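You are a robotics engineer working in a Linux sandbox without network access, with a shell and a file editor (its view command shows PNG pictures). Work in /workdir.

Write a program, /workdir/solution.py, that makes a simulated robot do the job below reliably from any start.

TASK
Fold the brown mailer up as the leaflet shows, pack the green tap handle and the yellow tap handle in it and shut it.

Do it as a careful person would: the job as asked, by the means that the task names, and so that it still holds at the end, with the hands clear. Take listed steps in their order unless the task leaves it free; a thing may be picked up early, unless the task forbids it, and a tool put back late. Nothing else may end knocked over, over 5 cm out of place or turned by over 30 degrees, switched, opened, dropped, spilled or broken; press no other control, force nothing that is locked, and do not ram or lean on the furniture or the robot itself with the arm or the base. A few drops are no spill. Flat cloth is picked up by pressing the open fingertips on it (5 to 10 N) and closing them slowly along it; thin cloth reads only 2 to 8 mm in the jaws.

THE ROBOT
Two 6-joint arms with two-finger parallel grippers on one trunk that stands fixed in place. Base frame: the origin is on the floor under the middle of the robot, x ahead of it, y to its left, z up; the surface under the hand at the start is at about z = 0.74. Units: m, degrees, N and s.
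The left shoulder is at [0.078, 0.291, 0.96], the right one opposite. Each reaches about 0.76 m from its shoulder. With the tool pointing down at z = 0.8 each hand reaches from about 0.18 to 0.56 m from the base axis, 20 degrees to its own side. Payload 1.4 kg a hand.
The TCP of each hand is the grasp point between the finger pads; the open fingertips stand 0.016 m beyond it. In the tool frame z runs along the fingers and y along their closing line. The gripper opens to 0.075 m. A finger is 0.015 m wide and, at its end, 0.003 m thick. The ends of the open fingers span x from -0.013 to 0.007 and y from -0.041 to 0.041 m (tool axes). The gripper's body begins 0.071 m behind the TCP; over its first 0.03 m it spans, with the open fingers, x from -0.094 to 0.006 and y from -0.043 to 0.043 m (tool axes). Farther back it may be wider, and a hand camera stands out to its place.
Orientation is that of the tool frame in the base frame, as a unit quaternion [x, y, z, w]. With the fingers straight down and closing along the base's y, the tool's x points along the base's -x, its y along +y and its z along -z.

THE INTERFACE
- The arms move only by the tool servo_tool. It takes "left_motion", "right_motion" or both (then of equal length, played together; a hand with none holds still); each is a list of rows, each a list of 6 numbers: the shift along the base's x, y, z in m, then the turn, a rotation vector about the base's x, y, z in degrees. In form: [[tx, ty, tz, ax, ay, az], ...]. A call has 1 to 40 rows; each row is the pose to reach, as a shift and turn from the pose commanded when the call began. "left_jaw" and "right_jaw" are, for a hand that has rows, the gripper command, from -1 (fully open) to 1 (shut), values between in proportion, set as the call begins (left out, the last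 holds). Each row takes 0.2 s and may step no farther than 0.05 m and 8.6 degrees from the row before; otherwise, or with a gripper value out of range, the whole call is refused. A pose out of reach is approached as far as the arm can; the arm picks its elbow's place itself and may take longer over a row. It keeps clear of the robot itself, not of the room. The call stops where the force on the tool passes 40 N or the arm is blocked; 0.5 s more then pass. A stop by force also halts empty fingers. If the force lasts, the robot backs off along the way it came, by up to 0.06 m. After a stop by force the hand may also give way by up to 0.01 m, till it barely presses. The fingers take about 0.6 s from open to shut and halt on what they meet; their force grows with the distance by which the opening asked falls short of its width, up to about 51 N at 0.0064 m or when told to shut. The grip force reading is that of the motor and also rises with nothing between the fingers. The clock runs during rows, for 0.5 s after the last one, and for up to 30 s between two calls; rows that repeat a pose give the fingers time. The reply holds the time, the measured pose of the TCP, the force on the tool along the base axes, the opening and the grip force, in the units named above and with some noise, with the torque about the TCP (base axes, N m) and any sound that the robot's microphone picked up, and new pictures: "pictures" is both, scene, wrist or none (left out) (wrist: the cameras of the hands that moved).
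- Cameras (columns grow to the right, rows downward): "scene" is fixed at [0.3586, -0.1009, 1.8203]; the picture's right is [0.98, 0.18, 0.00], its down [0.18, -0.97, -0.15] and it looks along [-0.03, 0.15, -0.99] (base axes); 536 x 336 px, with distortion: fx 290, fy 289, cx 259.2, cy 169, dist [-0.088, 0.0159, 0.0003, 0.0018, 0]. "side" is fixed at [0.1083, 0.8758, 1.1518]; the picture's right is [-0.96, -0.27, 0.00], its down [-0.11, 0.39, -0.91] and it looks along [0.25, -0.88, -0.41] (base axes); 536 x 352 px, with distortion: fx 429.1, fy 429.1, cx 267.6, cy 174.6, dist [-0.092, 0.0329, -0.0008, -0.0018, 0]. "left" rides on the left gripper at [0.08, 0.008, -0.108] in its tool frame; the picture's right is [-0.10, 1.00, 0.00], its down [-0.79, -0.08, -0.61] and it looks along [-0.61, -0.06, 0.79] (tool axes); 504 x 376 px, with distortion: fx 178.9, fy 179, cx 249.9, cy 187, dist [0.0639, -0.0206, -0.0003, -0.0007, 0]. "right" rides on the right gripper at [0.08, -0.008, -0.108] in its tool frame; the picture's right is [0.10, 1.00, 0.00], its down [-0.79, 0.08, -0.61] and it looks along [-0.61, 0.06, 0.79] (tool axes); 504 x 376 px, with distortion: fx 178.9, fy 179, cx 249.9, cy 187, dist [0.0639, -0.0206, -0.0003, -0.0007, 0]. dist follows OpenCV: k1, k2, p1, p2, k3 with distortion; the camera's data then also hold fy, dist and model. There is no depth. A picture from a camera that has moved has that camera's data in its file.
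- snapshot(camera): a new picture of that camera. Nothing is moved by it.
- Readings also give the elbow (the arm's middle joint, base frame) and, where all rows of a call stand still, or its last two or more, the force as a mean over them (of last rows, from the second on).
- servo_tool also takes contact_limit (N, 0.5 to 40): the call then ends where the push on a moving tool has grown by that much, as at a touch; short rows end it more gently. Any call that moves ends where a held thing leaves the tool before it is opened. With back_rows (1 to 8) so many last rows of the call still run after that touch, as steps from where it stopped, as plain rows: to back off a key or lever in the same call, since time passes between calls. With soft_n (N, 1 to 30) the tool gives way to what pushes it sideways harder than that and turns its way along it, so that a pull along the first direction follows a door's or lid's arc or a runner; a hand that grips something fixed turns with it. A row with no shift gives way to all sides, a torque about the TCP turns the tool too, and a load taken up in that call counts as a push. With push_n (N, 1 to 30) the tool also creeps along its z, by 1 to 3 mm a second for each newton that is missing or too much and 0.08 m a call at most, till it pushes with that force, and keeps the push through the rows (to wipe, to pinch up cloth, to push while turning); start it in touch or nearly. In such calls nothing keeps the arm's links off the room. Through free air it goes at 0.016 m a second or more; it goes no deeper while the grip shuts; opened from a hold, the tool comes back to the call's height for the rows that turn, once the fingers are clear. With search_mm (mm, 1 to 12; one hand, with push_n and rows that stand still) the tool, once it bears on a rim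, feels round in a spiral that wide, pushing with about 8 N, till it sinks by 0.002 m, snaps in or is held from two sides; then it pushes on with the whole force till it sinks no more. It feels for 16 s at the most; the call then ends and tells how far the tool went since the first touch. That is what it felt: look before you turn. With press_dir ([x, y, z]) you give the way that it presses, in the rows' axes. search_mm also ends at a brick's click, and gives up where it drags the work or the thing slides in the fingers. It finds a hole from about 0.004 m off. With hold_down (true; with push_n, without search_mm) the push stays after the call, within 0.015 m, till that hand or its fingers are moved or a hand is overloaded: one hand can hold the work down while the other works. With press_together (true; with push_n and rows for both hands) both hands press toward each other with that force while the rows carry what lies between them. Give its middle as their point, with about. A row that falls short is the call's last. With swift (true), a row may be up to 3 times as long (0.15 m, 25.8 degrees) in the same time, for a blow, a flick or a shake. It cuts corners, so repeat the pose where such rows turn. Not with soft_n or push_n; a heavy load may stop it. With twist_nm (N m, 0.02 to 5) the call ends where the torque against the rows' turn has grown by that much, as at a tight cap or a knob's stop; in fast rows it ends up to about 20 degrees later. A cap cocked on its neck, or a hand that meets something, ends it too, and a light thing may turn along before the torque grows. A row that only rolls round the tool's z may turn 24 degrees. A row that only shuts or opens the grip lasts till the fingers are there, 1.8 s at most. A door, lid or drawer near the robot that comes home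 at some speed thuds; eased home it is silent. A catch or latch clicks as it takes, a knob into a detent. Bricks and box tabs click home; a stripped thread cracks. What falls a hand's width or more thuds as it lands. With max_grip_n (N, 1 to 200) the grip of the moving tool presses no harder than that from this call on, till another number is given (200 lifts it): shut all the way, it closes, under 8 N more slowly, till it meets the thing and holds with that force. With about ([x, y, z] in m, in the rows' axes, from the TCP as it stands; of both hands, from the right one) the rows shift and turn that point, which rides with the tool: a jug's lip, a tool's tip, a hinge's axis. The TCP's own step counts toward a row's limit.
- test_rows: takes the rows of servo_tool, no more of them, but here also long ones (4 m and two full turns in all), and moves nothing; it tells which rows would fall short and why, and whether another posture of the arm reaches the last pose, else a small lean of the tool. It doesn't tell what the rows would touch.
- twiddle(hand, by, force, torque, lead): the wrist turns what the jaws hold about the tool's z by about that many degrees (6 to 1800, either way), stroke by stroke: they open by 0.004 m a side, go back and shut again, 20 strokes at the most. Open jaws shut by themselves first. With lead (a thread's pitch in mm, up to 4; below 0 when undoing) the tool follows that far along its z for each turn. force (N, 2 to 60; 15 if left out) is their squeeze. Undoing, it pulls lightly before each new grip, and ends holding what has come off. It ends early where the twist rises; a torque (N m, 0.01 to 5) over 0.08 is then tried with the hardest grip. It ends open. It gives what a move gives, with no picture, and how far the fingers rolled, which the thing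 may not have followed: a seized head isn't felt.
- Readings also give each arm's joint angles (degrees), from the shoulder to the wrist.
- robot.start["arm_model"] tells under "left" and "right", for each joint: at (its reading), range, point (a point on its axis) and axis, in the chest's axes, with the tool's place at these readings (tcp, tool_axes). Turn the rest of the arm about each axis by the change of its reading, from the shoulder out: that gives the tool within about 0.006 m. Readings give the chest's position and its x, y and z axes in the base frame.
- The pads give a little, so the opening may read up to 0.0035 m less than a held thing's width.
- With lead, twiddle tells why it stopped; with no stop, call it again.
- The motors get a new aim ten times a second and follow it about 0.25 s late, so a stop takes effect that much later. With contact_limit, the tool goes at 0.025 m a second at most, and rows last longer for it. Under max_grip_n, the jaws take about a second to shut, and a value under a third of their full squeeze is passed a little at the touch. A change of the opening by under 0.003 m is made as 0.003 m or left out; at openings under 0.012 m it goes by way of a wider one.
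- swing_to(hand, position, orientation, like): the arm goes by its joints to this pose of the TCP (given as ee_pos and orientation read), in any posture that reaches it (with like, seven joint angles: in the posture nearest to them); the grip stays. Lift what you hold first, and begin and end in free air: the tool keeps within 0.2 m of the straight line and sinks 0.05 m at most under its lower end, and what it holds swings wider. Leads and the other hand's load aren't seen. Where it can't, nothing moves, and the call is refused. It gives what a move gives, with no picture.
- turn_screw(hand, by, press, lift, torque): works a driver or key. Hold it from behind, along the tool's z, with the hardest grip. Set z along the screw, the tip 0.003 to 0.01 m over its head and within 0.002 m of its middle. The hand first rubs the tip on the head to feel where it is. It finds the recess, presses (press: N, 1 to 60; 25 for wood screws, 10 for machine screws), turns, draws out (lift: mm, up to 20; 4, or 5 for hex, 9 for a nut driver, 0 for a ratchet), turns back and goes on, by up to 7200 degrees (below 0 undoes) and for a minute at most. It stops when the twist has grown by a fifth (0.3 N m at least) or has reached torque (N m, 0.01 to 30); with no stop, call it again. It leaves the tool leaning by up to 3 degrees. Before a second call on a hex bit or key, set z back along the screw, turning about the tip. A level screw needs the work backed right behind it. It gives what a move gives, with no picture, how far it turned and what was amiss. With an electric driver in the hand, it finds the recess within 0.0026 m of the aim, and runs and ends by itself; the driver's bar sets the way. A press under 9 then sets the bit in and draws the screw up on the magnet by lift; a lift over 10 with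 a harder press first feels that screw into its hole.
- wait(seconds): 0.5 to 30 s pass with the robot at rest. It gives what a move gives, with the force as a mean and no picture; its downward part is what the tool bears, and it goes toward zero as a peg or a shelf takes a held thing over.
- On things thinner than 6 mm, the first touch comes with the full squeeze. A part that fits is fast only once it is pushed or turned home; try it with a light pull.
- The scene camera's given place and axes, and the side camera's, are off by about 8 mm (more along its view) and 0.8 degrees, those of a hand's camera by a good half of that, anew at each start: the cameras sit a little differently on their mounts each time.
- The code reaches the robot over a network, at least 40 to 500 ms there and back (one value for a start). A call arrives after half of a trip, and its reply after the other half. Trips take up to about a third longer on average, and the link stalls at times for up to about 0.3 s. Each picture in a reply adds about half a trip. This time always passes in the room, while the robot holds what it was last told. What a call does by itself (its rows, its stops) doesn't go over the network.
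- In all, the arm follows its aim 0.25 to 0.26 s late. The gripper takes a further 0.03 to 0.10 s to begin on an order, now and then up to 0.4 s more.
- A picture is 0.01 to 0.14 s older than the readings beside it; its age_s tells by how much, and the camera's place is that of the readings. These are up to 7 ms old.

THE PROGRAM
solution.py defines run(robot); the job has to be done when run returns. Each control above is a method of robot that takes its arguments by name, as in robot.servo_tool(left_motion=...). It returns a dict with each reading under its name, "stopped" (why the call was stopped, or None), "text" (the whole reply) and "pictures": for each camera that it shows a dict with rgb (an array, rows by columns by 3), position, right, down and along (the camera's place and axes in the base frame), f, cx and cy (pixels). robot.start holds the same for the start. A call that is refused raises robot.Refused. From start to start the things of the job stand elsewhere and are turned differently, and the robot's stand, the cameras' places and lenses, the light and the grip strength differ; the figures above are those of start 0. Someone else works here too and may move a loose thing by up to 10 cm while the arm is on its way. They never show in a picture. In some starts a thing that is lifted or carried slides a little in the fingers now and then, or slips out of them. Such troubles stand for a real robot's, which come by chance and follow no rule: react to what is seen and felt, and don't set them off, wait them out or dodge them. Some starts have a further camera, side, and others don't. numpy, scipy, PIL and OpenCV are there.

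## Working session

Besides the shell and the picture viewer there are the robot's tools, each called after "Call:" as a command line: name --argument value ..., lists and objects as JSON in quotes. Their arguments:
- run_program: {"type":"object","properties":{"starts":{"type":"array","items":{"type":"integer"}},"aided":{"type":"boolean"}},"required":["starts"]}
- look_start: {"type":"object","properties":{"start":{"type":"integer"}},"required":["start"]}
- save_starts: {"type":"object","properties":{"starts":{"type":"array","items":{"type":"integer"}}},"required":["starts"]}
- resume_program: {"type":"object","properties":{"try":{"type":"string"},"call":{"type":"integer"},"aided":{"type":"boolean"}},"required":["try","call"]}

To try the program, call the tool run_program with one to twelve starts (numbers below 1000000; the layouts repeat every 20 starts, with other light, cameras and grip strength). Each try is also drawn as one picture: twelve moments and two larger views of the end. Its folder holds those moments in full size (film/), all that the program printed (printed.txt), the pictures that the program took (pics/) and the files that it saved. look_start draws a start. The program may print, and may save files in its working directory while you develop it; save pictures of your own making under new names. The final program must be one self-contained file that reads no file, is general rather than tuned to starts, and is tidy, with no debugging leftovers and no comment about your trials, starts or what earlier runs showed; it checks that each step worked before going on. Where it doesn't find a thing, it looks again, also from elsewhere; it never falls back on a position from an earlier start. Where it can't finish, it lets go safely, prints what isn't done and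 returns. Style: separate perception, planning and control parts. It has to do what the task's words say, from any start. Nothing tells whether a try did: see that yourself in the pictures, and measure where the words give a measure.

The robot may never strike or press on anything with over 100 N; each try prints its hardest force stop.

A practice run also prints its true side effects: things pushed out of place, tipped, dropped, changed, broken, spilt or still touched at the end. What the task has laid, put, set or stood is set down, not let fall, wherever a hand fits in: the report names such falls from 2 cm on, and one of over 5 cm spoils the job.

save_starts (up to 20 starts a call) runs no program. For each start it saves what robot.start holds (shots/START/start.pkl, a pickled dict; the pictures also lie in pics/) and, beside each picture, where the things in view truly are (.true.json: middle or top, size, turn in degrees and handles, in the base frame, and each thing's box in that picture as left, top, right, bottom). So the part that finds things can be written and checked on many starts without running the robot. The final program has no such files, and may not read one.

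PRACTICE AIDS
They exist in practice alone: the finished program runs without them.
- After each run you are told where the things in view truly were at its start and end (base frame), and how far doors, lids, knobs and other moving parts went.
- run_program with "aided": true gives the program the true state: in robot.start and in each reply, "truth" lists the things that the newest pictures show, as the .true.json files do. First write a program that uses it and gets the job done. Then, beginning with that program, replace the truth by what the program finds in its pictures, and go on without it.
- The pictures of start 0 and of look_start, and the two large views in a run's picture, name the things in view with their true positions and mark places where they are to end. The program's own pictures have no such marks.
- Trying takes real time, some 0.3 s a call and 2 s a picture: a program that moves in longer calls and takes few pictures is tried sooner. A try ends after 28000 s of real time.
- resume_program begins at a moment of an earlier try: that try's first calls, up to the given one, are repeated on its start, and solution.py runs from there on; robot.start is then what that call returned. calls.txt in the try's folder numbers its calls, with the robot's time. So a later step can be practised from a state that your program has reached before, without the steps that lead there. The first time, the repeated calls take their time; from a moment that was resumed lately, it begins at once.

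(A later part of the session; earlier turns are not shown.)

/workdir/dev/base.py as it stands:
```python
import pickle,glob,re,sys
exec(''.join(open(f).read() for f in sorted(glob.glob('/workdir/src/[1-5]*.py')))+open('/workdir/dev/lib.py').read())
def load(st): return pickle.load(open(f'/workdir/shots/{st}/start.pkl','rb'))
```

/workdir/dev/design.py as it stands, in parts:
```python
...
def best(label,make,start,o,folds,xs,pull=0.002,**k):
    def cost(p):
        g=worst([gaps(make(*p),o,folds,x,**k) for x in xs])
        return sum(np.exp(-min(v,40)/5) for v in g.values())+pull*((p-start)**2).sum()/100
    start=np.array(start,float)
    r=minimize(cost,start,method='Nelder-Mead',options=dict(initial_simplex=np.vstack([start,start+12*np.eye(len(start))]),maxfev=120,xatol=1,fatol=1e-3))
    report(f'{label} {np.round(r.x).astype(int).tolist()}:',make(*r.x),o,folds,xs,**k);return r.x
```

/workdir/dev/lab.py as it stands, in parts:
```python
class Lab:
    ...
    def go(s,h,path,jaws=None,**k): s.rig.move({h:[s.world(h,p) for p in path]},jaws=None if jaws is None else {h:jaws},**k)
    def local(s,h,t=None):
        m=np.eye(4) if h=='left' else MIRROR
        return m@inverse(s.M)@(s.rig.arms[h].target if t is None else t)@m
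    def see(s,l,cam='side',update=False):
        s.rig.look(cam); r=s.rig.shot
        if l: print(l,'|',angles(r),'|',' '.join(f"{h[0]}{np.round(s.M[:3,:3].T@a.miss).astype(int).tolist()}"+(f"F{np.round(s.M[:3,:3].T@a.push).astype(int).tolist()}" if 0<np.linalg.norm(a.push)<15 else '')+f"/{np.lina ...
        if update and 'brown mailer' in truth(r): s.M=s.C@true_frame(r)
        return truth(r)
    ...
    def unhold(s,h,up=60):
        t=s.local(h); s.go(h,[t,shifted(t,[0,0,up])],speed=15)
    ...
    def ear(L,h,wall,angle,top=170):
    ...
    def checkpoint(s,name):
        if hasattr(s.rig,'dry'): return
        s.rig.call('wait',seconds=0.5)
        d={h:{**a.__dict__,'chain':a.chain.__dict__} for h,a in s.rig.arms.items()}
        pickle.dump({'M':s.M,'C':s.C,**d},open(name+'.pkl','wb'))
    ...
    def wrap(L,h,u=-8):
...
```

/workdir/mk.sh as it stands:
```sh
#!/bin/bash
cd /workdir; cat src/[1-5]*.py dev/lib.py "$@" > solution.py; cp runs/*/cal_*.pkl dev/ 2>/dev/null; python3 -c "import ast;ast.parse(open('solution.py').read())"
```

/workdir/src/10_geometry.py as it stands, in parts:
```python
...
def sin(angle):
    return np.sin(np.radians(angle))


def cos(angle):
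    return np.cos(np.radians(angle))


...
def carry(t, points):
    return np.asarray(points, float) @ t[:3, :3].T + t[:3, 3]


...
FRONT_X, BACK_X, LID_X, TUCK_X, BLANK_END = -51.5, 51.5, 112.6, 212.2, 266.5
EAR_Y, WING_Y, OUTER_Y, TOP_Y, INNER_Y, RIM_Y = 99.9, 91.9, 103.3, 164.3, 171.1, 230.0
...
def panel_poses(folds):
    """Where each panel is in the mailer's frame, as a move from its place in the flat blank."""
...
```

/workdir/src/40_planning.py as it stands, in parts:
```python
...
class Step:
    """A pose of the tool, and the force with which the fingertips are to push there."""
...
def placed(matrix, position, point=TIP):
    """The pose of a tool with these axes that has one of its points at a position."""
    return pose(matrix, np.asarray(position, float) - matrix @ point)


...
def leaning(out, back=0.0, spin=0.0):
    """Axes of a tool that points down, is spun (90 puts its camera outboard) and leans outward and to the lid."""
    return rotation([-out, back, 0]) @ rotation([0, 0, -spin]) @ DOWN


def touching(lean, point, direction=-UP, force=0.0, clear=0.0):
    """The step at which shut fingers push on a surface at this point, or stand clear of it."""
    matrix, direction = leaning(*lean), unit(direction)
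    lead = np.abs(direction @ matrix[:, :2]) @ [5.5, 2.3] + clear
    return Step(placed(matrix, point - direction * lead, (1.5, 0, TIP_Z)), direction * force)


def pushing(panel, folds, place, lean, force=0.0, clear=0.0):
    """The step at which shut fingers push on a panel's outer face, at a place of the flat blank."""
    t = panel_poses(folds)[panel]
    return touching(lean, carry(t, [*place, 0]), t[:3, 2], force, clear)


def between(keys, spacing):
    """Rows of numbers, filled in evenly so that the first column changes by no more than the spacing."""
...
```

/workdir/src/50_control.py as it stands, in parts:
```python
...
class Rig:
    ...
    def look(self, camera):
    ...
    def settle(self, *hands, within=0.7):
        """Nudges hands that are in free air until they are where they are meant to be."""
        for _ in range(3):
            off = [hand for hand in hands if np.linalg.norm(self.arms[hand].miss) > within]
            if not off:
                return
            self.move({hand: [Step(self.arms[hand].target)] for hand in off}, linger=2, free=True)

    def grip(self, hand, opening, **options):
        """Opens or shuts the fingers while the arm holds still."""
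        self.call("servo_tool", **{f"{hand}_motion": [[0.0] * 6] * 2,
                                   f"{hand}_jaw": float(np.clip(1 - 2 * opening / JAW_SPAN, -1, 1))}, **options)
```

Call:
resume_program --try "041_start3" --call 153 --aided true

```text
start 3: the program ran to its end; ended at 399 s after 22 calls; force stops 0; side effects: handle box is still touched; picture: runs/044_start3/film.png
truly, at the start (base frame, m): brown mailer middle [0.368, 0.042, 0.741], turned -90.0 degrees; green tap handle middle [0.475, 0.423, 0.749], turned -91.0 degrees; brown mailer inside top [0.372, 0.042, 0.743], turned -90.0 degrees; yellow tap handle middle [0.566, -0.192, 0.749], turned -173.0 degrees; brown mailer left wall top middle [0.368, 0.21, 0.741], turned to -0.0 degrees (shut 90.0, open 0.0); brown mailer left outer wall middle [0.368, 0.176, 0.741], turned to -0.0 degrees (shut 90.0, open 0.0); brown mailer left inner wall middle [0.368, 0.243, 0.741], turned to -0.0 degrees (shut 90.0, open 0.0); brown mailer left front ear middle [0.287, 0.165, 0.741], turned to -0.0 degrees (shut 90.0, open 0.0); brown mailer left back ear middle [0.449, 0.165, 0.741], turned to 0.0 degrees (shut 90.0, open 0.0); brown mailer front wall middle [0.286, 0.042, 0.741], turned to 0.0 degrees (shut 90.0, open 0.0); brown mailer back wall middle [0.45, 0.042, 0.741], turned to -0.0 degrees (shut 90.0, open 0.0); brown mailer left lid wing middle [0.53, 0.157, 0.741], turned to 0.0 degrees (shut 90.0, open 0.0); brown mailer lid middle [0.531, 0.043, 0.741], turned to -0.0 degrees (shut 90.0, open 0.0); brown mailer right front ear middle [0.288, -0.08, 0.741], turned to -0.0 degrees (shut 90.0, open 0.0); brown mailer right outer wall middle [0.368, -0.092, 0.741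], turned to -0.0 degrees (shut 90.0, open 0.0); brown mailer right inner wall middle [0.368, -0.158, 0.741], turned to -0.0 degrees (shut 90.0, open 0.0)
truly, at the end (base frame, m): brown mailer middle [0.413, 0.036, 0.741], turned -86.0 degrees; green tap handle middle [0.475, 0.423, 0.749], turned -91.0 degrees; brown mailer inside top [0.417, 0.036, 0.743], turned -86.0 degrees; yellow tap handle middle [0.566, -0.192, 0.749], turned -173.0 degrees; brown mailer left outer wall middle [0.404, 0.169, 0.742], turned to 0.1 degrees (shut 90.0, open 0.0); brown mailer left front ear middle [0.344, 0.154, 0.769], turned to -1.0 degrees (shut 90.0, open 0.0); brown mailer front wall middle [0.351, 0.032, 0.77], turned to 70.2 degrees (shut 90.0, open 0.0); brown mailer left back ear middle [0.472, 0.162, 0.767], turned to -12.6 degrees (shut 90.0, open 0.0); brown mailer back wall middle [0.476, 0.04, 0.77], turned to 67.7 degrees (shut 90.0, open 0.0); brown mailer left wall top middle [0.402, 0.203, 0.742], turned to -0.1 degrees (shut 90.0, open 0.0); brown mailer left inner wall middle [0.4, 0.236, 0.742], turned to -0.0 degrees (shut 90.0, open 0.0); brown mailer right inner wall middle [0.426, -0.164, 0.747], turned to -1.6 degrees (shut 90.0, open 0.0); brown mailer left lid wing middle [0.525, 0.157, 0.82], turned to 0.1 degrees (shut 90.0, open 0.0); brown mailer lid middle [0.532, 0.043, 0.82], turned to -41.8 degrees (shut 90.0, open 0.0); brown mailer right wall top middle [0.424, -0.132, 0.742], turned to 9.4 degrees (shut 90.0, open 0.0); brown mailer right front ear middle [0.379, -0.068, 0.776], turned to 86.0 degrees (shut 90.0, open 0.0)
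truly, parts that move: brown mailer left wall top turns from 90 (shut) to 0 (open) degrees: -0 at the start, -0.1 to -0 on the way, -0.1 at the end; brown mailer left outer wall turns from 90 (shut) to 0 (open) degrees: -0 at the start, -0 to 0.1 on the way, 0.1 at the end; brown mailer left inner wall turns from 90 (shut) to 0 (open) degrees: -0 at the start, -0 to -0 on the way, -0 at the end; brown mailer left front ear turns from 90 (shut) to 0 (open) degrees: -0 at the start, -1 to -0 on the way, -1 at the end; brown mailer left back ear turns from 90 (shut) to 0 (open) degrees: 0 at the start, -12.7 to 0 on the way, -12.6 at the end; brown mailer front wall turns from 90 (shut) to 0 (open) degrees: 0 at the start, 0 to 70.2 on the way, 70.2 at the end; brown mailer back wall turns from 90 (shut) to 0 (open) degrees: -0 at the start, -0 to 67.7 on the way, 67.7 at the end; brown mailer left lid wing turns from 90 (shut) to 0 (open) degrees: 0 at the start, 0 to 0.1 on the way, 0.1 at the end
[-28.79 231.88  -3.08]
t10 | B=68 F=70 Lbe=-13 Lfe=-1 Rbe=90 Rfe=86 Ro=4 Rt=6 Ri=6 M=[413.0, 36.0, 741.0],4.0,t0 | l[4, -1, 4]/18 r[3, 0, 0]F[0, 6, 0]/5
[-28.39 224.85  19.39]
t20 | B=68 F=70 Lbe=-13 Lfe=-1 Rbe=90 Rfe=86 Ro=9 Rt=11 Ri=10 M=[413.0, 36.0, 741.0],4.0,t0 | l[4, -1, 4]/18 r[2, 3, 0]F[0, 4, 0]/3
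[-28.22 218.85  38.54]
t30 | B=68 F=70 Lbe=-13 Lfe=-1 Rbe=90 Rfe=86 Ro=12 Rt=16 Ri=14 M=[413.0, 36.0, 741.0],4.0,t0 | l[4, -1, 4]/18 r[2, 9, 3]F[0, 3, 0]/3
[-27.8  210.95  52.61]
t40 | B=68 F=70 Lbe=-13 Lfe=-1 Rbe=90 Rfe=86 Rt=9 Ri=-2 M=[413.0, 36.0, 741.0],4.0,t0 | l[4, -1, 4]/18 r[1, -5, 0]F[0, 2, 0]/1
[-27.09 179.43  64.63]
t55 | B=68 F=70 Lbe=-13 Lfe=-1 Rbe=90 Rfe=86 Rt=9 Ri=-2 M=[413.0, 36.0, 741.0],4.0,t0 | l[4, -1, 4]/18 r[1, -5, 1]F[0, 1, 0]/1
[-27.18 154.89  75.33]
t70 | B=68 F=70 Lbe=-13 Lfe=-1 Rbe=90 Rfe=86 Rt=9 Rw=21 M=[413.0, 36.0, 741.0],4.0,t0 | l[4, -1, 4]/18 r[0, -4, -1]F[0, 1, 0]/2
[-25.71 131.87  86.6 ]
t95 | B=68 F=70 lid=-42 Lbe=-13 Lfe=-1 Rbe=90 Rfe=86 M=[413.0, 36.0, 741.0],4.0,t0 | l[4, -1, 4]/17 r[1, -4, -2]F[0, 1, 0]/1
[-26.93  90.95  92.74]
side rest | B=68 F=70 lid=-42 Lbe=-13 Lfe=-1 Rfe=86 Rt=9 Ri=-2 M=[413.0, 36.0, 741.0],4.0,t0 | l[4, -1, 4]/18 r[1, 0, 1]/2
```

```bash
cd /workdir; cat > dev/e21.py <<'EOF'
def lift_side(L,h,u=-26):
    A=L.rig.arms[h]
    def P(v,z,F=(0,0,0),tilt=7,depth=0): return Step(placed(leaning(tilt,-8),[u,v,z],[5,37.5,16-depth]),F)
    def where(): return carry(L.local(h,A.pose),[5,37.5,16])
    L.go(h,[P(RIM_Y+25,60),P(RIM_Y+8,12)],free=True,jaws=75); L.rig.settle(h)
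    L.go(h,[P(RIM_Y+8,-2),P(RIM_Y+8,-2,(0,0,-2))],speed=3); z0=where()[2]
    L.go(h,[P(RIM_Y-4,z0,(0,-2,-2)),P(RIM_Y-3,z0,(0,-6,-3))],speed=3); print(where())
    def Q(t,r,F,tilt): return P(INNER_Y-2+r*cos(t),z0+r*sin(t),(0,-F*cos(t*.7),-F*sin(t*.7)),tilt)
    K=[(3,59,8,7),(15,59,8,7),(30,59,7,7),(45,59,6,7),(60,59,5,7),(75,59,5,7)]
    for a,b in zip(K,K[1:]):
        L.go(h,[Q(*k) for k in between([a,b],4)[1:]],speed=4,linger=0); L.see('t%d'%b[0]); print(where())
    w=where(); L.go(h,[P(w[1]+2,w[2]+2),P(RIM_Y+10,w[2]+10)],speed=8); L.see('side rest',update=True)
def run(robot):
    L=Lab(robot,'/workdir/runs/041_start3/ears.pkl'); h,o='right','left'
    lift_side(L,h); L.checkpoint('side')
EOF
./mk.sh dev/lab.py dev/e21.py
```

```text
(no output)
```

Call:
resume_program --try "041_start3" --call 153 --aided true

```text
start 3: the program ran to its end; ended at 385 s after 18 calls; force stops 0; side effects: handle box is still touched; picture: runs/045_start3/film.png
truly, at the start (base frame, m): brown mailer middle [0.368, 0.042, 0.741], turned -90.0 degrees; green tap handle middle [0.475, 0.423, 0.749], turned -91.0 degrees; brown mailer inside top [0.372, 0.042, 0.743], turned -90.0 degrees; yellow tap handle middle [0.566, -0.192, 0.749], turned -173.0 degrees; brown mailer left wall top middle [0.368, 0.21, 0.741], turned to -0.0 degrees (shut 90.0, open 0.0); brown mailer left outer wall middle [0.368, 0.176, 0.741], turned to -0.0 degrees (shut 90.0, open 0.0); brown mailer left inner wall middle [0.368, 0.243, 0.741], turned to -0.0 degrees (shut 90.0, open 0.0); brown mailer left front ear middle [0.287, 0.165, 0.741], turned to -0.0 degrees (shut 90.0, open 0.0); brown mailer left back ear middle [0.449, 0.165, 0.741], turned to 0.0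 degrees (shut 90.0, open 0.0); brown mailer front wall middle [0.286, 0.042, 0.741], turned to 0.0 degrees (shut 90.0, open 0.0); brown mailer back wall middle [0.45, 0.042, 0.741], turned to -0.0 degrees (shut 90.0, open 0.0); brown mailer left lid wing middle [0.53, 0.157, 0.741], turned to 0.0 degrees (shut 90.0, open 0.0); brown mailer lid middle [0.531, 0.043, 0.741], turned to -0.0 degrees (shut 90.0, open 0.0); brown mailer right front ear middle [0.288, -0.08, 0.741], turned to -0.0 degrees (shut 90.0, open 0.0); brown mailer right outer wall middle [0.368, -0.092, 0.741], turned to -0.0 degrees (shut 90.0, open 0.0); brown mailer right inner wall middle [0.368, -0.158, 0.741], turned to -0.0 degrees (shut 90.0, open 0.0)
truly, at the end (base frame, m): brown mailer middle [0.413, 0.036, 0.741], turned -86.0 degrees; green tap handle middle [0.475, 0.423, 0.749], turned -91.0 degrees; brown mailer inside top [0.417, 0.036, 0.743], turned -86.0 degrees; yellow tap handle middle [0.566, -0.192, 0.749], turned -173.0 degrees; brown mailer left outer wall middle [0.404, 0.17, 0.742], turned to 0.1 degrees (shut 90.0, open 0.0); brown mailer right inner wall middle [0.426, -0.163, 0.753], turned to 2.7 degrees (shut 90.0, open 0.0); brown mailer left front ear middle [0.344, 0.154, 0.769], turned to -1.0 degrees (shut 90.0, open 0.0); brown mailer front wall middle [0.351, 0.032, 0.77], turned to 70.2 degrees (shut 90.0, open 0.0); brown mailer left back ear middle [0.472, 0.162, 0.767], turned to -12.6 degrees (shut 90.0, open 0.0); brown mailer right wall top middle [0.424, -0.132, 0.743], turned to 15.9 degrees (shut 90.0, open 0.0); brown mailer back wall middle [0.476, 0.04, 0.77], turned to 67.7 degrees (shut 90.0, open 0.0); brown mailer left wall top middle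 [0.402, 0.203, 0.742], turned to -0.1 degrees (shut 90.0, open 0.0); brown mailer right outer wall middle [0.421, -0.098, 0.742], turned to 0.2 degrees (shut 90.0, open 0.0); brown mailer right front ear middle [0.379, -0.068, 0.776], turned to 86.0 degrees (shut 90.0, open 0.0); brown mailer right back ear middle [0.461, -0.061, 0.777], turned to 89.6 degrees (shut 90.0, open 0.0); brown mailer left inner wall middle [0.4, 0.236, 0.742], turned to -0.0 degrees (shut 90.0, open 0.0)
truly, parts that move: brown mailer left wall top turns from 90 (shut) to 0 (open) degrees: -0 at the start, -0.1 to -0 on the way, -0.1 at the end; brown mailer left outer wall turns from 90 (shut) to 0 (open) degrees: -0 at the start, -0 to 0.1 on the way, 0.1 at the end; brown mailer left inner wall turns from 90 (shut) to 0 (open) degrees: -0 at the start, -0 to -0 on the way, -0 at the end; brown mailer left front ear turns from 90 (shut) to 0 (open) degrees: -0 at the start, -1 to -0 on the way, -1 at the end; brown mailer left back ear turns from 90 (shut) to 0 (open) degrees: 0 at the start, -12.7 to 0 on the way, -12.6 at the end; brown mailer front wall turns from 90 (shut) to 0 (open) degrees: 0 at the start, 0 to 70.2 on the way, 70.2 at the end; brown mailer back wall turns from 90 (shut) to 0 (open) degrees: -0 at the start, -0 to 67.7 on the way, 67.7 at the end; brown mailer left lid wing turns from 90 (shut) to 0 (open) degrees: 0 at the start, 0 to 0 on the way, 0 at the end
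[-27.96 232.82  -3.19]
t15 | B=68 F=70 Lbe=-13 Lfe=-1 Rbe=90 Rfe=86 Ro=2 Rt=4 Ri=4 M=[413.0, 36.0, 741.0],4.0,t0 | l[4, -1, 4]/18 r[3, 0, 3]F[0, 8, -1]/5
[-28.43 225.92  10.63]
t30 | B=68 F=70 Lbe=-13 Lfe=-1 Rbe=90 Rfe=86 Ro=4 Rt=8 Ri=7 M=[413.0, 36.0, 741.0],4.0,t0 | l[4, -1, 4]/18 r[3, 3, 5]F[0, 7, -3]/5
[-28.37 223.44  22.75]
t45 | B=68 F=70 Lbe=-13 Lfe=-1 Rbe=90 Rfe=86 Ro=5 Rt=12 Ri=12 M=[413.0, 36.0, 741.0],4.0,t0 | l[4, -1, 4]/17 r[3, 8, 7]F[0, 5, -3]/5
[-28.51 219.39  33.56]
t60 | B=68 F=70 Lbe=-13 Lfe=-1 Rbe=90 Rfe=86 Ro=6 Rt=17 Ri=15 M=[413.0, 36.0, 741.0],4.0,t0 | l[4, -1, 4]/18 r[2, 15, 9]F[0, 4, -3]/5
[-28.29 214.16  41.79]
t75 | B=68 F=70 Lbe=-13 Lfe=-1 Rbe=90 Rfe=86 Rt=39 Ri=16 M=[413.0, 36.0, 741.0],4.0,t0 | l[4, -1, 4]/18 r[2, 16, 7]F[0, 3, -4]/5
[-28.16 200.54  49.97]
side rest | B=68 F=70 Lbe=-13 Lfe=-1 Rbe=90 Rfe=86 Rt=16 Ri=3 M=[413.0, 36.0, 741.0],4.0,t0 | l[4, -1, 4]/18 r[-1, -1, 0]/1
```

```bash
cd /workdir; tail -3 runs/045_start3/calls.txt; cat > dev/e22.py <<'EOF'
def run(robot):
    L=Lab(robot,'/workdir/runs/045_start3/side.pkl'); h,o='right','left'
    L.wrap(h)
EOF
./mk.sh dev/lab.py dev/e22.py
```

```text
169 382.4 s servo_tool
170 382.9 s snapshot
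171 384.6 s wait
```

Call:
resume_program --try "045_start3" --call 171 --aided true

```text
start 3: the program ran to its end; ended at 438 s after 32 calls; force stops 0; side effects: handle box is still touched; handle box right inner is still touched; picture: runs/046_start3/film.png
truly, at the start (base frame, m): brown mailer middle [0.368, 0.042, 0.741], turned -90.0 degrees; green tap handle middle [0.475, 0.423, 0.749], turned -91.0 degrees; brown mailer inside top [0.372, 0.042, 0.743], turned -90.0 degrees; yellow tap handle middle [0.566, -0.192, 0.749], turned -173.0 degrees; brown mailer left wall top middle [0.368, 0.21, 0.741], turned to -0.0 degrees (shut 90.0, open 0.0); brown mailer left outer wall middle [0.368, 0.176, 0.741], turned to -0.0 degrees (shut 90.0, open 0.0); brown mailer left inner wall middle [0.368, 0.243, 0.741], turned to -0.0 degrees (shut 90.0, open 0.0); brown mailer left front ear middle [0.287, 0.165, 0.741], turned to -0.0 degrees (shut 90.0, open 0.0); brown mailer left back ear middle [0.449, 0.165, 0.741], turned to 0.0 degrees (shut 90.0, open 0.0); brown mailer front wall middle [0.286, 0.042, 0.741], turned to 0.0 degrees (shut 90.0, open 0.0); brown mailer back wall middle [0.45, 0.042, 0.741], turned to -0.0 degrees (shut 90.0, open 0.0); brown mailer left lid wing middle [0.53, 0.157, 0.741], turned to 0.0 degrees (shut 90.0, open 0.0); brown mailer lid middle [0.531, 0.043, 0.741], turned to -0.0 degrees (shut 90.0, open 0.0); brown mailer right front ear middle [0.288, -0.08, 0.741], turned to -0.0 degrees (shut 90.0, open 0.0); brown mailer right outer wall middle [0.368, -0.092, 0.741], turned to -0.0 degrees (shut 90.0, open 0.0); brown mailer right inner wall middle [0.368, -0.158, 0.741], turned to -0.0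 degrees (shut 90.0, open 0.0)
truly, at the end (base frame, m): brown mailer middle [0.413, 0.035, 0.741], turned -86.0 degrees; green tap handle middle [0.475, 0.423, 0.749], turned -91.0 degrees; brown mailer inside top [0.417, 0.035, 0.743], turned -86.0 degrees; yellow tap handle middle [0.566, -0.192, 0.749], turned -173.0 degrees; brown mailer right inner wall middle [0.419, -0.049, 0.782], turned to 106.3 degrees (shut 90.0, open 0.0); brown mailer right wall top middle [0.42, -0.067, 0.805], turned to 44.0 degrees (shut 90.0, open 0.0); brown mailer right outer wall middle [0.42, -0.069, 0.772], turned to 88.7 degrees (shut 90.0, open 0.0); brown mailer right front ear middle [0.378, -0.068, 0.777], turned to 88.8 degrees (shut 90.0, open 0.0); brown mailer right back ear middle [0.462, -0.062, 0.777], turned to 88.9 degrees (shut 90.0, open 0.0); brown mailer left outer wall middle [0.404, 0.169, 0.742], turned to 0.1 degrees (shut 90.0, open 0.0); brown mailer left front ear middle [0.343, 0.153, 0.768], turned to -1.0 degrees (shut 90.0, open 0.0); brown mailer front wall middle [0.35, 0.031, 0.77], turned to 67.9 degrees (shut 90.0, open 0.0); brown mailer left back ear middle [0.473, 0.161, 0.766], turned to -12.6 degrees (shut 90.0, open 0.0); brown mailer back wall middle [0.477, 0.039, 0.77], turned to 66.8 degrees (shut 90.0, open 0.0); brown mailer left wall top middle [0.402, 0.203, 0.742], turned to -0.1 degrees (shut 90.0, open 0.0); brown mailer right lid wing middle [0.538, -0.07, 0.826], turned to 20.7 degrees (shut 90.0, open 0.0)
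truly, parts that move: brown mailer left wall top turns from 90 (shut) to 0 (open) degrees: -0 at the start, -0.1 to -0 on the way, -0.1 at the end; brown mailer left outer wall turns from 90 (shut) to 0 (open) degrees: -0 at the start, -0 to 0.1 on the way, 0.1 at the end; brown mailer left inner wall turns from 90 (shut) to 0 (open) degrees: -0 at the start, -0 to -0 on the way, -0 at the end; brown mailer left front ear turns from 90 (shut) to 0 (open) degrees: -0 at the start, -1 to -0 on the way, -1 at the end; brown mailer left back ear turns from 90 (shut) to 0 (open) degrees: 0 at the start, -12.7 to 0 on the way, -12.6 at the end; brown mailer front wall turns from 90 (shut) to 0 (open) degrees: 0 at the start, 0 to 70.2 on the way, 67.9 at the end; brown mailer back wall turns from 90 (shut) to 0 (open) degrees: -0 at the start, -0 to 67.8 on the way, 66.8 at the end; brown mailer left lid wing turns from 90 (shut) to 0 (open) degrees: 0 at the start, 0 to 0.1 on the way, 0.1 at the end
under | B=68 F=70 Lbe=-13 Lfe=-1 Rbe=90 Rfe=86 Ro=1 Rt=19 Ri=5 M=[413.0, 36.0, 741.0],4.0,t0 | l[4, -1, 4]/18 r[-1, 2, 1]/3
a48 | B=68 F=70 Lbe=-13 Lfe=-1 Rbe=90 Rfe=86 Ro=45 Rt=30 Ri=10 Rw=21 M=[413.0, 36.0, 741.0],4.0,t0 | l[4, -1, 4]/19 r[-2, 0, 0]F[0, 1, 0]/3
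up | B=68 F=70 Lbe=-13 Lfe=-1 Rbe=90 Rfe=87 Ro=85 Rt=30 Ri=10 Rw=21 M=[413.0, 36.0, 741.0],4.0,t0 | l[4, -1, 4]/17 r[0, -3, -5]F[0, 1, -1]/3
phi50 | B=68 F=70 Lbe=-13 Lfe=-1 Rbe=94 Rfe=96 Ro=92 Rt=36 Ri=13 Rw=21 M=[413.0, 36.0, 741.0],4.0,t0 | l[4, -1, 4]/18 r[2, -4, -1]F[0, 2, -2]/2
phi90 | B=68 F=70 Lbe=-13 Lfe=-1 Rbe=108 Rfe=110 Ro=96 Rt=59 Ri=20 Rw=21 M=[413.0, 36.0, 741.0],4.0,t0 | l[4, -1, 4]/18 r[1, -4, -1]F[0, 0, -2]/3
phi116 | B=68 F=70 Lbe=-13 Lfe=-1 Rbe=97 Rfe=99 Ro=91 Rt=68 Ri=48 Rw=21 M=[413.0, 36.0, 741.0],4.0,t0 | l[4, -1, 4]/18 r[2, 2, 1]F[0, -1, -3]/4
phi140 | B=67 F=69 Lbe=-13 Lfe=-1 Rbe=89 Rfe=88 Ro=88 Rt=64 Ri=77 Rw=21 M=[413.0, 35.0, 741.0],4.0,t0 | l[4, 0, 4]/18 r[1, 4, 1]F[0, -2, -2]/2
w28 | B=67 F=69 Lbe=-13 Lfe=-1 Rbe=89 Rfe=89 Ro=89 Rt=62 Ri=89 Rw=21 M=[413.0, 35.0, 741.0],4.0,t0 | l[4, 0, 4]/18 r[1, 1, -3]/2
28.0 []
w18 | B=67 F=69 Lbe=-13 Lfe=-1 Rbe=89 Rfe=89 Ro=89 Rt=57 Ri=106 Rw=21 M=[413.0, 35.0, 741.0],4.0,t0 | l[4, 0, 4]/18 r[1, 1, -3]/5
18.8 []
w10 | B=67 F=68 Lbe=-13 Lfe=-1 Rbe=89 Rfe=89 Ro=90 Rt=54 Ri=114 Rw=21 M=[413.0, 35.0, 741.0],4.0,t0 | l[4, 0, 4]/18 r[1, -2, -3]/3
14.0 []
shut | B=67 F=68 Lbe=-13 Lfe=-1 Rbe=90 Rfe=90 Ro=90 Rt=55 Ri=123 Rw=21 M=[413.0, 35.0, 741.0],4.0,t0 | l[4, 0, 4]/18 r[1, 1, -3]/3
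8.6 []
opened | B=67 F=68 Lbe=-13 Lfe=-1 Rbe=89 Rfe=89 Ro=89 Rt=44 Ri=106 Rw=21 M=[413.0, 35.0, 741.0],4.0,t0 | l[4, 0, 4]/18 r[0, -5, -3]/2
```

```bash
cd /workdir; cat > dev/e22.py <<'EOF'
def snd(L): return [l for l in L.rig.reply.get('text','').split('\n') if 'sound' in l.lower() or 'click' in l]
def wrap2(L,h,u=-8):
    def P(a,phi,rho,lam,w,F):
        t=panel_poses({'left outer':a,'left top':min(phi*.75,90),'left inner':phi-min(phi*.75,90)})['left inner']
        return Step(placed(leaning(lam,-12),carry(t,[u,INNER_Y+rho,-1.2]),[1.5,-w/2-1.15,16]),t[:3,2]*F)
    def U(v,z,lam=50): return placed(leaning(lam,-12),[u,v,z],[1.5,2.3,16])
    L.go(h,[U(RIM_Y+20,30,25),U(RIM_Y+12,10)],jaws=0,speed=15,free=True); L.rig.settle(h)
    L.go(h,[U(RIM_Y+10,4),U(RIM_Y-18,4)],speed=4)
    L.go(h,[P(a,np.interp(a,[-5,20],[10,35]),42,np.interp(a,[0,30],[52,62]),0,1) for a in range(0,50,8)],speed=8)
    L.go(h,[P(a,35,36,62,30,1) for a in (55,62,70)],speed=10,jaws=30)
    L.go(h,[P(a,35,28,56,50,1.2) for a in (76,82,90)],speed=10,jaws=50); L.see('up')
    L.go(h,[P(*k) for k in [(92,42,24,50,50,2),(92,50,22,45,50,3)]],speed=6)
    for k in [(91,70,22,32,45,3.5),(90,90,24,18,42,4),(90,103,27,10,41,4),(90,116,30,5,40,4),(90,128,33,2,37,4),(90,140,36,0,33,3.5)]:
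        L.go(h,[P(*k)],jaws=k[4],speed=6)
        if k[1] in(90,116,140): L.see('phi%d'%k[1])
    for w,z in ((27,26),(20,21),(13,17),(9,14)):
        L.go(h,[placed(leaning(0,-12),[u,105-w/2,z],[1.5,0,16])],jaws=w,speed=6); s=snd(L); L.see('w%d'%w); print(L.rig.arms[h].opening,s)
    L.rig.look(h); L.checkpoint('squeezed')
    L.rig.grip(h,0,max_grip_n=12); print(snd(L)); L.see('shut'); print(L.rig.arms[h].opening,L.rig.reply.get(h+'_grasp_force'))
    t=L.local(h)
    for F in (8,14,20):
        L.go(h,[Step(t,(0,0,-F))]); print(snd(L)); L.see('F%d'%F)
    L.go(h,[Step(t)]); L.rig.grip(h,40,max_grip_n=200); L.see('opened'); L.rig.look(h)
def run(robot):
    L=Lab(robot,'/workdir/runs/045_start3/side.pkl'); h,o='right','left'
    wrap2(L,h)
EOF
./mk.sh dev/lab.py dev/e22.py
```

```text
(no output)
```

Call:
resume_program --try "045_start3" --call 171 --aided true

```text
start 3: the program ran to its end; ended at 453 s after 41 calls; force stops 0; side effects: handle box is still touched; handle box right inner is still touched; picture: runs/047_start3/film.png
truly, at the start (base frame, m): brown mailer middle [0.368, 0.042, 0.741], turned -90.0 degrees; green tap handle middle [0.475, 0.423, 0.749], turned -91.0 degrees; brown mailer inside top [0.372, 0.042, 0.743], turned -90.0 degrees; yellow tap handle middle [0.566, -0.192, 0.749], turned -173.0 degrees; brown mailer left wall top middle [0.368, 0.21, 0.741], turned to -0.0 degrees (shut 90.0, open 0.0); brown mailer left outer wall middle [0.368, 0.176, 0.741], turned to -0.0 degrees (shut 90.0, open 0.0); brown mailer left inner wall middle [0.368, 0.243, 0.741], turned to -0.0 degrees (shut 90.0, open 0.0); brown mailer left front ear middle [0.287, 0.165, 0.741], turned to -0.0 degrees (shut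 90.0, open 0.0); brown mailer left back ear middle [0.449, 0.165, 0.741], turned to 0.0 degrees (shut 90.0, open 0.0); brown mailer front wall middle [0.286, 0.042, 0.741], turned to 0.0 degrees (shut 90.0, open 0.0); brown mailer back wall middle [0.45, 0.042, 0.741], turned to -0.0 degrees (shut 90.0, open 0.0); brown mailer left lid wing middle [0.53, 0.157, 0.741], turned to 0.0 degrees (shut 90.0, open 0.0); brown mailer lid middle [0.531, 0.043, 0.741], turned to -0.0 degrees (shut 90.0, open 0.0); brown mailer right front ear middle [0.288, -0.08, 0.741], turned to -0.0 degrees (shut 90.0, open 0.0); brown mailer right outer wall middle [0.368, -0.092, 0.741], turned to -0.0 degrees (shut 90.0, open 0.0); brown mailer right inner wall middle [0.368, -0.158, 0.741], turned to -0.0 degrees (shut 90.0, open 0.0)
truly, at the end (base frame, m): brown mailer middle [0.413, 0.035, 0.741], turned -86.0 degrees; green tap handle middle [0.475, 0.423, 0.749], turned -91.0 degrees; brown mailer inside top [0.417, 0.036, 0.743], turned -86.0 degrees; yellow tap handle middle [0.566, -0.192, 0.749], turned -173.0 degrees; brown mailer right outer wall middle [0.42, -0.068, 0.772], turned to 89.3 degrees (shut 90.0, open 0.0); brown mailer right inner wall middle [0.419, -0.052, 0.78], turned to 111.8 degrees (shut 90.0, open 0.0); brown mailer right front ear middle [0.377, -0.068, 0.777], turned to 89.1 degrees (shut 90.0, open 0.0); brown mailer right wall top middle [0.42, -0.066, 0.805], turned to 45.6 degrees (shut 90.0, open 0.0); brown mailer right back ear middle [0.463, -0.062, 0.777], turned to 89.1 degrees (shut 90.0, open 0.0); brown mailer left outer wall middle [0.404, 0.169, 0.742], turned to 0.1 degrees (shut 90.0, open 0.0); brown mailer left front ear middle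 [0.342, 0.153, 0.768], turned to -1.0 degrees (shut 90.0, open 0.0); brown mailer front wall middle [0.35, 0.031, 0.769], turned to 66.2 degrees (shut 90.0, open 0.0); brown mailer left back ear middle [0.473, 0.161, 0.766], turned to -12.6 degrees (shut 90.0, open 0.0); brown mailer back wall middle [0.477, 0.04, 0.769], turned to 65.7 degrees (shut 90.0, open 0.0); brown mailer left wall top middle [0.402, 0.203, 0.742], turned to -0.1 degrees (shut 90.0, open 0.0); brown mailer left inner wall middle [0.4, 0.236, 0.742], turned to -0.0 degrees (shut 90.0, open 0.0)
truly, parts that move: brown mailer left wall top turns from 90 (shut) to 0 (open) degrees: -0 at the start, -0.1 to -0 on the way, -0.1 at the end; brown mailer left outer wall turns from 90 (shut) to 0 (open) degrees: -0 at the start, -0 to 0.1 on the way, 0.1 at the end; brown mailer left inner wall turns from 90 (shut) to 0 (open) degrees: -0 at the start, -0 to -0 on the way, -0 at the end; brown mailer left front ear turns from 90 (shut) to 0 (open) degrees: -0 at the start, -1 to -0 on the way, -1 at the end; brown mailer left back ear turns from 90 (shut) to 0 (open) degrees: 0 at the start, -12.6 to 0 on the way, -12.6 at the end; brown mailer front wall turns from 90 (shut) to 0 (open) degrees: 0 at the start, 0 to 70.2 on the way, 66.2 at the end; brown mailer back wall turns from 90 (shut) to 0 (open) degrees: -0 at the start, -0 to 67.8 on the way, 65.7 at the end; brown mailer left lid wing turns from 90 (shut) to 0 (open) degrees: 0 at the start, 0 to 0.1 on the way, 0.1 at the end
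up | B=68 F=70 Lbe=-13 Lfe=-1 Rbe=90 Rfe=88 Ro=85 Rt=30 Ri=10 Rw=21 M=[413.0, 36.0, 741.0],4.0,t0 | l[4, -1, 4]/17 r[3, -1, -1]F[0, 1, -1]/2
phi90 | B=68 F=70 Lbe=-13 Lfe=-1 Rbe=107 Rfe=110 Ro=96 Rt=56 Ri=15 Rw=21 M=[413.0, 36.0, 741.0],4.0,t0 | l[4, -1, 4]/18 r[2, -4, 0]F[0, 0, -4]/3
phi116 | B=68 F=70 Lbe=-13 Lfe=-1 Rbe=105 Rfe=107 Ro=94 Rt=68 Ri=45 Rw=21 M=[413.0, 36.0, 741.0],4.0,t0 | l[4, -1, 4]/18 r[2, 3, 0]F[0, -2, -4]/4
phi140 | B=68 F=68 Lbe=-13 Lfe=-1 Rbe=88 Rfe=88 Ro=88 Rt=63 Ri=78 Rw=21 M=[413.0, 36.0, 741.0],4.0,t0 | l[4, 0, 4]/19 r[2, 5, -1]F[0, -3, -2]/3
w27 | B=68 F=68 Lbe=-13 Lfe=-1 Rbe=90 Rfe=90 Ro=89 Rt=62 Ri=89 Rw=21 M=[413.0, 35.0, 741.0],4.0,t0 | l[4, 0, 4]/18 r[1, 2, -9]/4
25.2 []
w20 | B=67 F=68 Lbe=-13 Lfe=-1 Rbe=90 Rfe=90 Ro=89 Rt=58 Ri=103 Rw=21 M=[413.0, 35.0, 741.0],4.0,t0 | l[4, -1, 4]/18 r[1, 1, -14]/8
18.4 []
w13 | B=67 F=68 Lbe=-13 Lfe=-1 Rbe=89 Rfe=89 Ro=89 Rt=55 Ri=111 Rw=21 M=[413.0, 35.0, 741.0],4.0,t0 | l[4, 0, 4]/17 r[1, -1, -17]/9
15.2 []
w9 | B=67 F=68 Lbe=-13 Lfe=-1 Rbe=90 Rfe=90 Ro=90 Rt=52 Ri=121 Rw=21 M=[413.0, 36.0, 741.0],4.0,t0 | l[4, -1, 4]/17 r[1, -1, -20]/10
11.2 []
[]
shut | B=67 F=67 Lbe=-13 Lfe=-1 Rbe=90 Rfe=90 Ro=90 Rt=50 Ri=121 Rw=21 M=[413.0, 36.0, 741.0],4.0,t0 | l[4, 0, 4]/18 r[1, -2, -20]/11
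12.200000000000001 15.3
[]
F8 | B=66 F=67 Lbe=-13 Lfe=-1 Rbe=90 Rfe=90 Ro=90 Rt=50 Ri=121 Rw=21 M=[413.0, 36.0, 741.0],4.0,t0 | l[4, 0, 4]/17 r[2, -2, -18]F[0, 0, -8]/17
[]
F14 | B=66 F=67 Lbe=-13 Lfe=-1 Rbe=90 Rfe=90 Ro=90 Rt=50 Ri=121 Rw=21 M=[413.0, 35.0, 741.0],4.0,t0 | l[4, 0, 4]/18 r[3, -2, -12]F[0, 0, -14]/19
[]
F20 | B=66 F=66 Lbe=-13 Lfe=-1 Rbe=90 Rfe=90 Ro=90 Rt=52 Ri=123 M=[413.0, 35.0, 741.0],4.0,t0 | l[4, 0, 4]/19 r[5, -2, 4]/19
opened | B=66 F=66 Lbe=-13 Lfe=-1 Rbe=89 Rfe=89 Ro=89 Rt=46 Ri=112 M=[413.0, 35.0, 741.0],4.0,t0 | l[4, 0, 4]/18 r[2, -5, 5]/2
```

```bash
cd /workdir/dev; cat > d5.py <<'EOF'
from design import *
xs=(420,);kw=dict(leaf=580)
HOLD=(touching((35,0,90),np.array([0,55,3])).pose,0)
for a in (65,92):
  for r,v in ((25,93),(35,93),(45,93)):
    f={'back':a,'lid':-40,'left wing':25,'front':80,'left back ear':90,'left front ear':90,'left top':16}
    for p in ((55,15,60),(60,20,0),(60,10,120)):
        best(f'a{a} r{r}',lambda *l:pushing('back',f,(BACK_X+r,v),l).pose,p,0,f,xs,other=HOLD,pushes='back',pull=0.005,**kw)
EOF
time python3 d5.py
```

```text
a65 r25 [54, 11, 74]: Lwing=-1 Lback ear=-1 side=-1 back=0 lid=4 Linner=8 leaf=9 table=12
a65 r25 [69, -5, 3]: side=-2 Lback ear=4 back=5 leaf=6 table=7 Lwing=8 Linner=15 Ltop=17 Louter=18
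a65 r25 [38, 15, 79]: Lwing=-1 Lback ear=-1 side=-1 lid=-1 back=-0 leaf=10
a65 r35 [56, 10, 74]: Lwing=-1 Lback ear=-1 side=-1 back=1 lid=3 leaf=10 Linner=11 table=16
a65 r35 [71, -6, 3]: side=-2 Lback ear=4 leaf=5 back=6 Lwing=12 table=12 joint=18 Linner=19
a65 r35 [32, 17, 80]: Lwing=-1 Lback ear=-1 lid=-1 side=-1 back=0 leaf=7 joint=10
a65 r45 [58, 9, 73]: Lwing=-1 side=-1 Lback ear=1 back=1 lid=4 leaf=11 Linner=12 table=19
a65 r45 [74, -7, 4]: side=-1 Lback ear=4 leaf=5 back=6 Lwing=13 lid=16 joint=16 table=18
a65 r45 [58, 9, 73]: Lwing=-1 side=-1 Lback ear=1 back=1 lid=4 leaf=11 Linner=12 table=19
a92 r25 [56, 8, 69]: Lwing=-1 Linner=5 back=5 Lback ear=5 lid=6 side=6 table=11 tuck=13
a92 r25 [67, -2, 12]: Lback ear=4 side=5 back=5 Lwing=10 leaf=13 Linner=16 table=16 Ltop=19
a92 r25 [56, 18, 106]: Lwing=-1 back=0 Lback ear=2 table=6 lid=6 side=6 tuck=9 joint=16 leaf=20
a92 r35 [59, 11, 68]: Lwing=-1 back=6 Lback ear=6 side=7 Linner=7 lid=9 tuck=14 leaf=14 table=15
a92 r35 [71, -3, 11]: side=4 Lback ear=5 back=6 Lwing=11 leaf=14 Linner=17 joint=18 table=20
a92 r35 [59, 11, 69]: Lwing=-1 back=6 Linner=6 Lback ear=6 side=7 lid=9 leaf=13 tuck=14 table=14
a92 r45 [60, 9, 61]: Lwing=-1 back=6 Lback ear=6 side=6 lid=7 Linner=10 leaf=17 tuck=19
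a92 r45 [75, -3, 10]: side=5 Lback ear=5 back=6 Lwing=13 joint=14 leaf=15 lid=16
a92 r45 [60, 8, 46]: Lwing=0 Lback ear=6 back=6 side=6 leaf=11 lid=12 Linner=17 tuck=18
real	0m14.272s
user	0m14.010s
sys	0m0.320s
```

```bash
cd /workdir; cat >> dev/lab.py <<'EOF'
    def snd(L): return [l for l in L.rig.reply.get('text','').split('\n') if 'sound' in l.lower() or 'click' in l]
    def press_ears(L,h):
        def P(z,F=0): return Step(placed(leaning(44,0,-90),[0,EAR_Y,z],[-17,0,2]),(0,0,-F))
        L.go(h,[P(130),P(74)],jaws=64,free=True); L.rig.settle(h)
        L.go(h,[P(61,2),P(60,6)],speed=3); L.see('ears touched')
        for w,z,F in ((54,59,8),(44,57,10),(34,55,12),(26,53,14)):
            L.go(h,[P(z,F)],jaws=w,speed=3); L.see('w%d'%w)
    def lift_side(L,h,u=-26):
        A=L.rig.arms[h]
        def P(v,z,F=(0,0,0),tilt=7,depth=0): return Step(placed(leaning(tilt,-8),[u,v,z],[5,37.5,16-depth]),F)
        def where(): return carry(L.local(h,A.pose),[5,37.5,16])
        L.go(h,[P(RIM_Y+25,60),P(RIM_Y+8,12)],free=True,jaws=75); L.rig.settle(h)
        L.go(h,[P(RIM_Y+8,-2),P(RIM_Y+8,-2,(0,0,-2))],speed=3); z0=where()[2]
        L.go(h,[P(RIM_Y-4,z0,(0,-2,-2)),P(RIM_Y-3,z0,(0,-6,-3))],speed=3)
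        def Q(t,r,F,tilt): return P(INNER_Y-2+r*cos(t),z0+r*sin(t),(0,-F*cos(t*.7),-F*sin(t*.7)),tilt)
        K=[(3,59,8,7),(15,59,8,7),(30,59,7,7),(45,59,6,7),(60,59,5,7),(75,59,5,7),(88,60,5,7)]
        L.go(h,[Q(*k) for k in between(K,4)],speed=4); L.see('side arc')
        w=where(); L.go(h,[P(w[1]+2,w[2]+2),P(RIM_Y+10,w[2]+10)],speed=8); L.see('side rest',update=True)
    def wrap(L,h,u=-8):
        def P(a,phi,rho,lam,w,F):
            t=panel_poses({'left outer':a,'left top':min(phi*.75,90),'left inner':phi-min(phi*.75,90)})['left inner']
            return Step(placed(leaning(lam,-12),carry(t,[u,INNER_Y+rho,-1.2]),[1.5,-w/2-1.15,16]),t[:3,2]*F)
        def U(v,z,lam=50): return placed(leaning(lam,-12),[u,v,z],[1.5,2.3,16])
        L.go(h,[U(RIM_Y+20,30,25),U(RIM_Y+12,10)],jaws=0,speed=15,free=True); L.rig.settle(h)
        L.go(h,[U(RIM_Y+10,4),U(RIM_Y-18,4)],speed=4)
        L.go(h,[P(a,np.interp(a,[-5,20],[10,35]),42,np.interp(a,[0,30],[52,62]),0,1) for a in range(0,50,8)],speed=8)
        L.go(h,[P(a,35,36,62,30,1) for a in (55,62,70)],speed=10,jaws=30)
        L.go(h,[P(a,35,28,56,50,1.2) for a in (76,82,90)],speed=10,jaws=50); L.see('up')
        L.go(h,[P(*k) for k in [(92,42,24,50,50,2),(92,50,22,45,50,3)]],speed=6)
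        for k in [(91,70,22,32,45,3.5),(90,90,24,18,42,4),(90,103,27,10,41,4),(90,116,30,5,40,4),(90,128,33,2,37,4),(90,140,36,0,33,3.5)]:
            L.go(h,[P(*k)],jaws=k[4],speed=6)
            if k[1] in(116,140): L.see('phi%d'%k[1])
        for w,z in ((27,26),(20,21),(13,17),(9,14)):
            L.go(h,[placed(leaning(0,-12),[u,105-w/2,z],[1.5,0,16])],jaws=w,speed=6); s=L.snd(); L.see('w%d'%w); print(L.rig.arms[h].opening,s)
        L.checkpoint('squeezed')
        L.rig.grip(h,0); print(L.snd()); L.see('shut'); print(L.rig.arms[h].opening)
        L.rig.grip(h,40); L.see('opened'); L.rig.look(h)
EOF
cat > dev/e23.py <<'EOF'
def run(robot):
    L=Lab(robot,'/workdir/runs/041_start3/ears.pkl'); h,o='left','right'
    L.press_ears(o); L.unhold(h,90); L.see('free',update=True)
    for w in ('front','back'): L.ear(h,w,90)
    L.lift_side(h); L.checkpoint('side'); L.wrap(h)
EOF
./mk.sh dev/lab.py dev/e23.py; cd dev; python3 dry.py 3 lab.py e23.py 2>&1 | tail
```

```text
w20 |  M=[368.0, 42.0, 741.0],0.0,t0 | l[0, 0, 0]/18 r[0, 0, 0]F[0, 0, -14]/2
20 []
w13 |  M=[368.0, 42.0, 741.0],0.0,t0 | l[0, 0, 0]/18 r[0, 0, 0]F[0, 0, -14]/2
13 []
w9 |  M=[368.0, 42.0, 741.0],0.0,t0 | l[0, 0, 0]/18 r[0, 0, 0]F[0, 0, -14]/2
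9 []
[]
shut |  M=[368.0, 42.0, 741.0],0.0,t0 | l[0, 0, 0]/18 r[0, 0, 0]F[0, 0, -14]/2
0
opened |  M=[368.0, 42.0, 741.0],0.0,t0 | l[0, 0, 0]/18 r[0, 0, 0]F[0, 0, -14]/2
```

```bash
cd /workdir; sed -i "s/^    def see(s,l,cam='side',update=False):/&\n        if hasattr(s.rig,'dry'): return {}/" dev/lab.py; ./mk.sh dev/lab.py dev/e23.py; cd dev; python3 dry.py 3 lab.py e23.py 2>&1 | grep -E "line|Error|Trouble"
```

```text
(no output)
```

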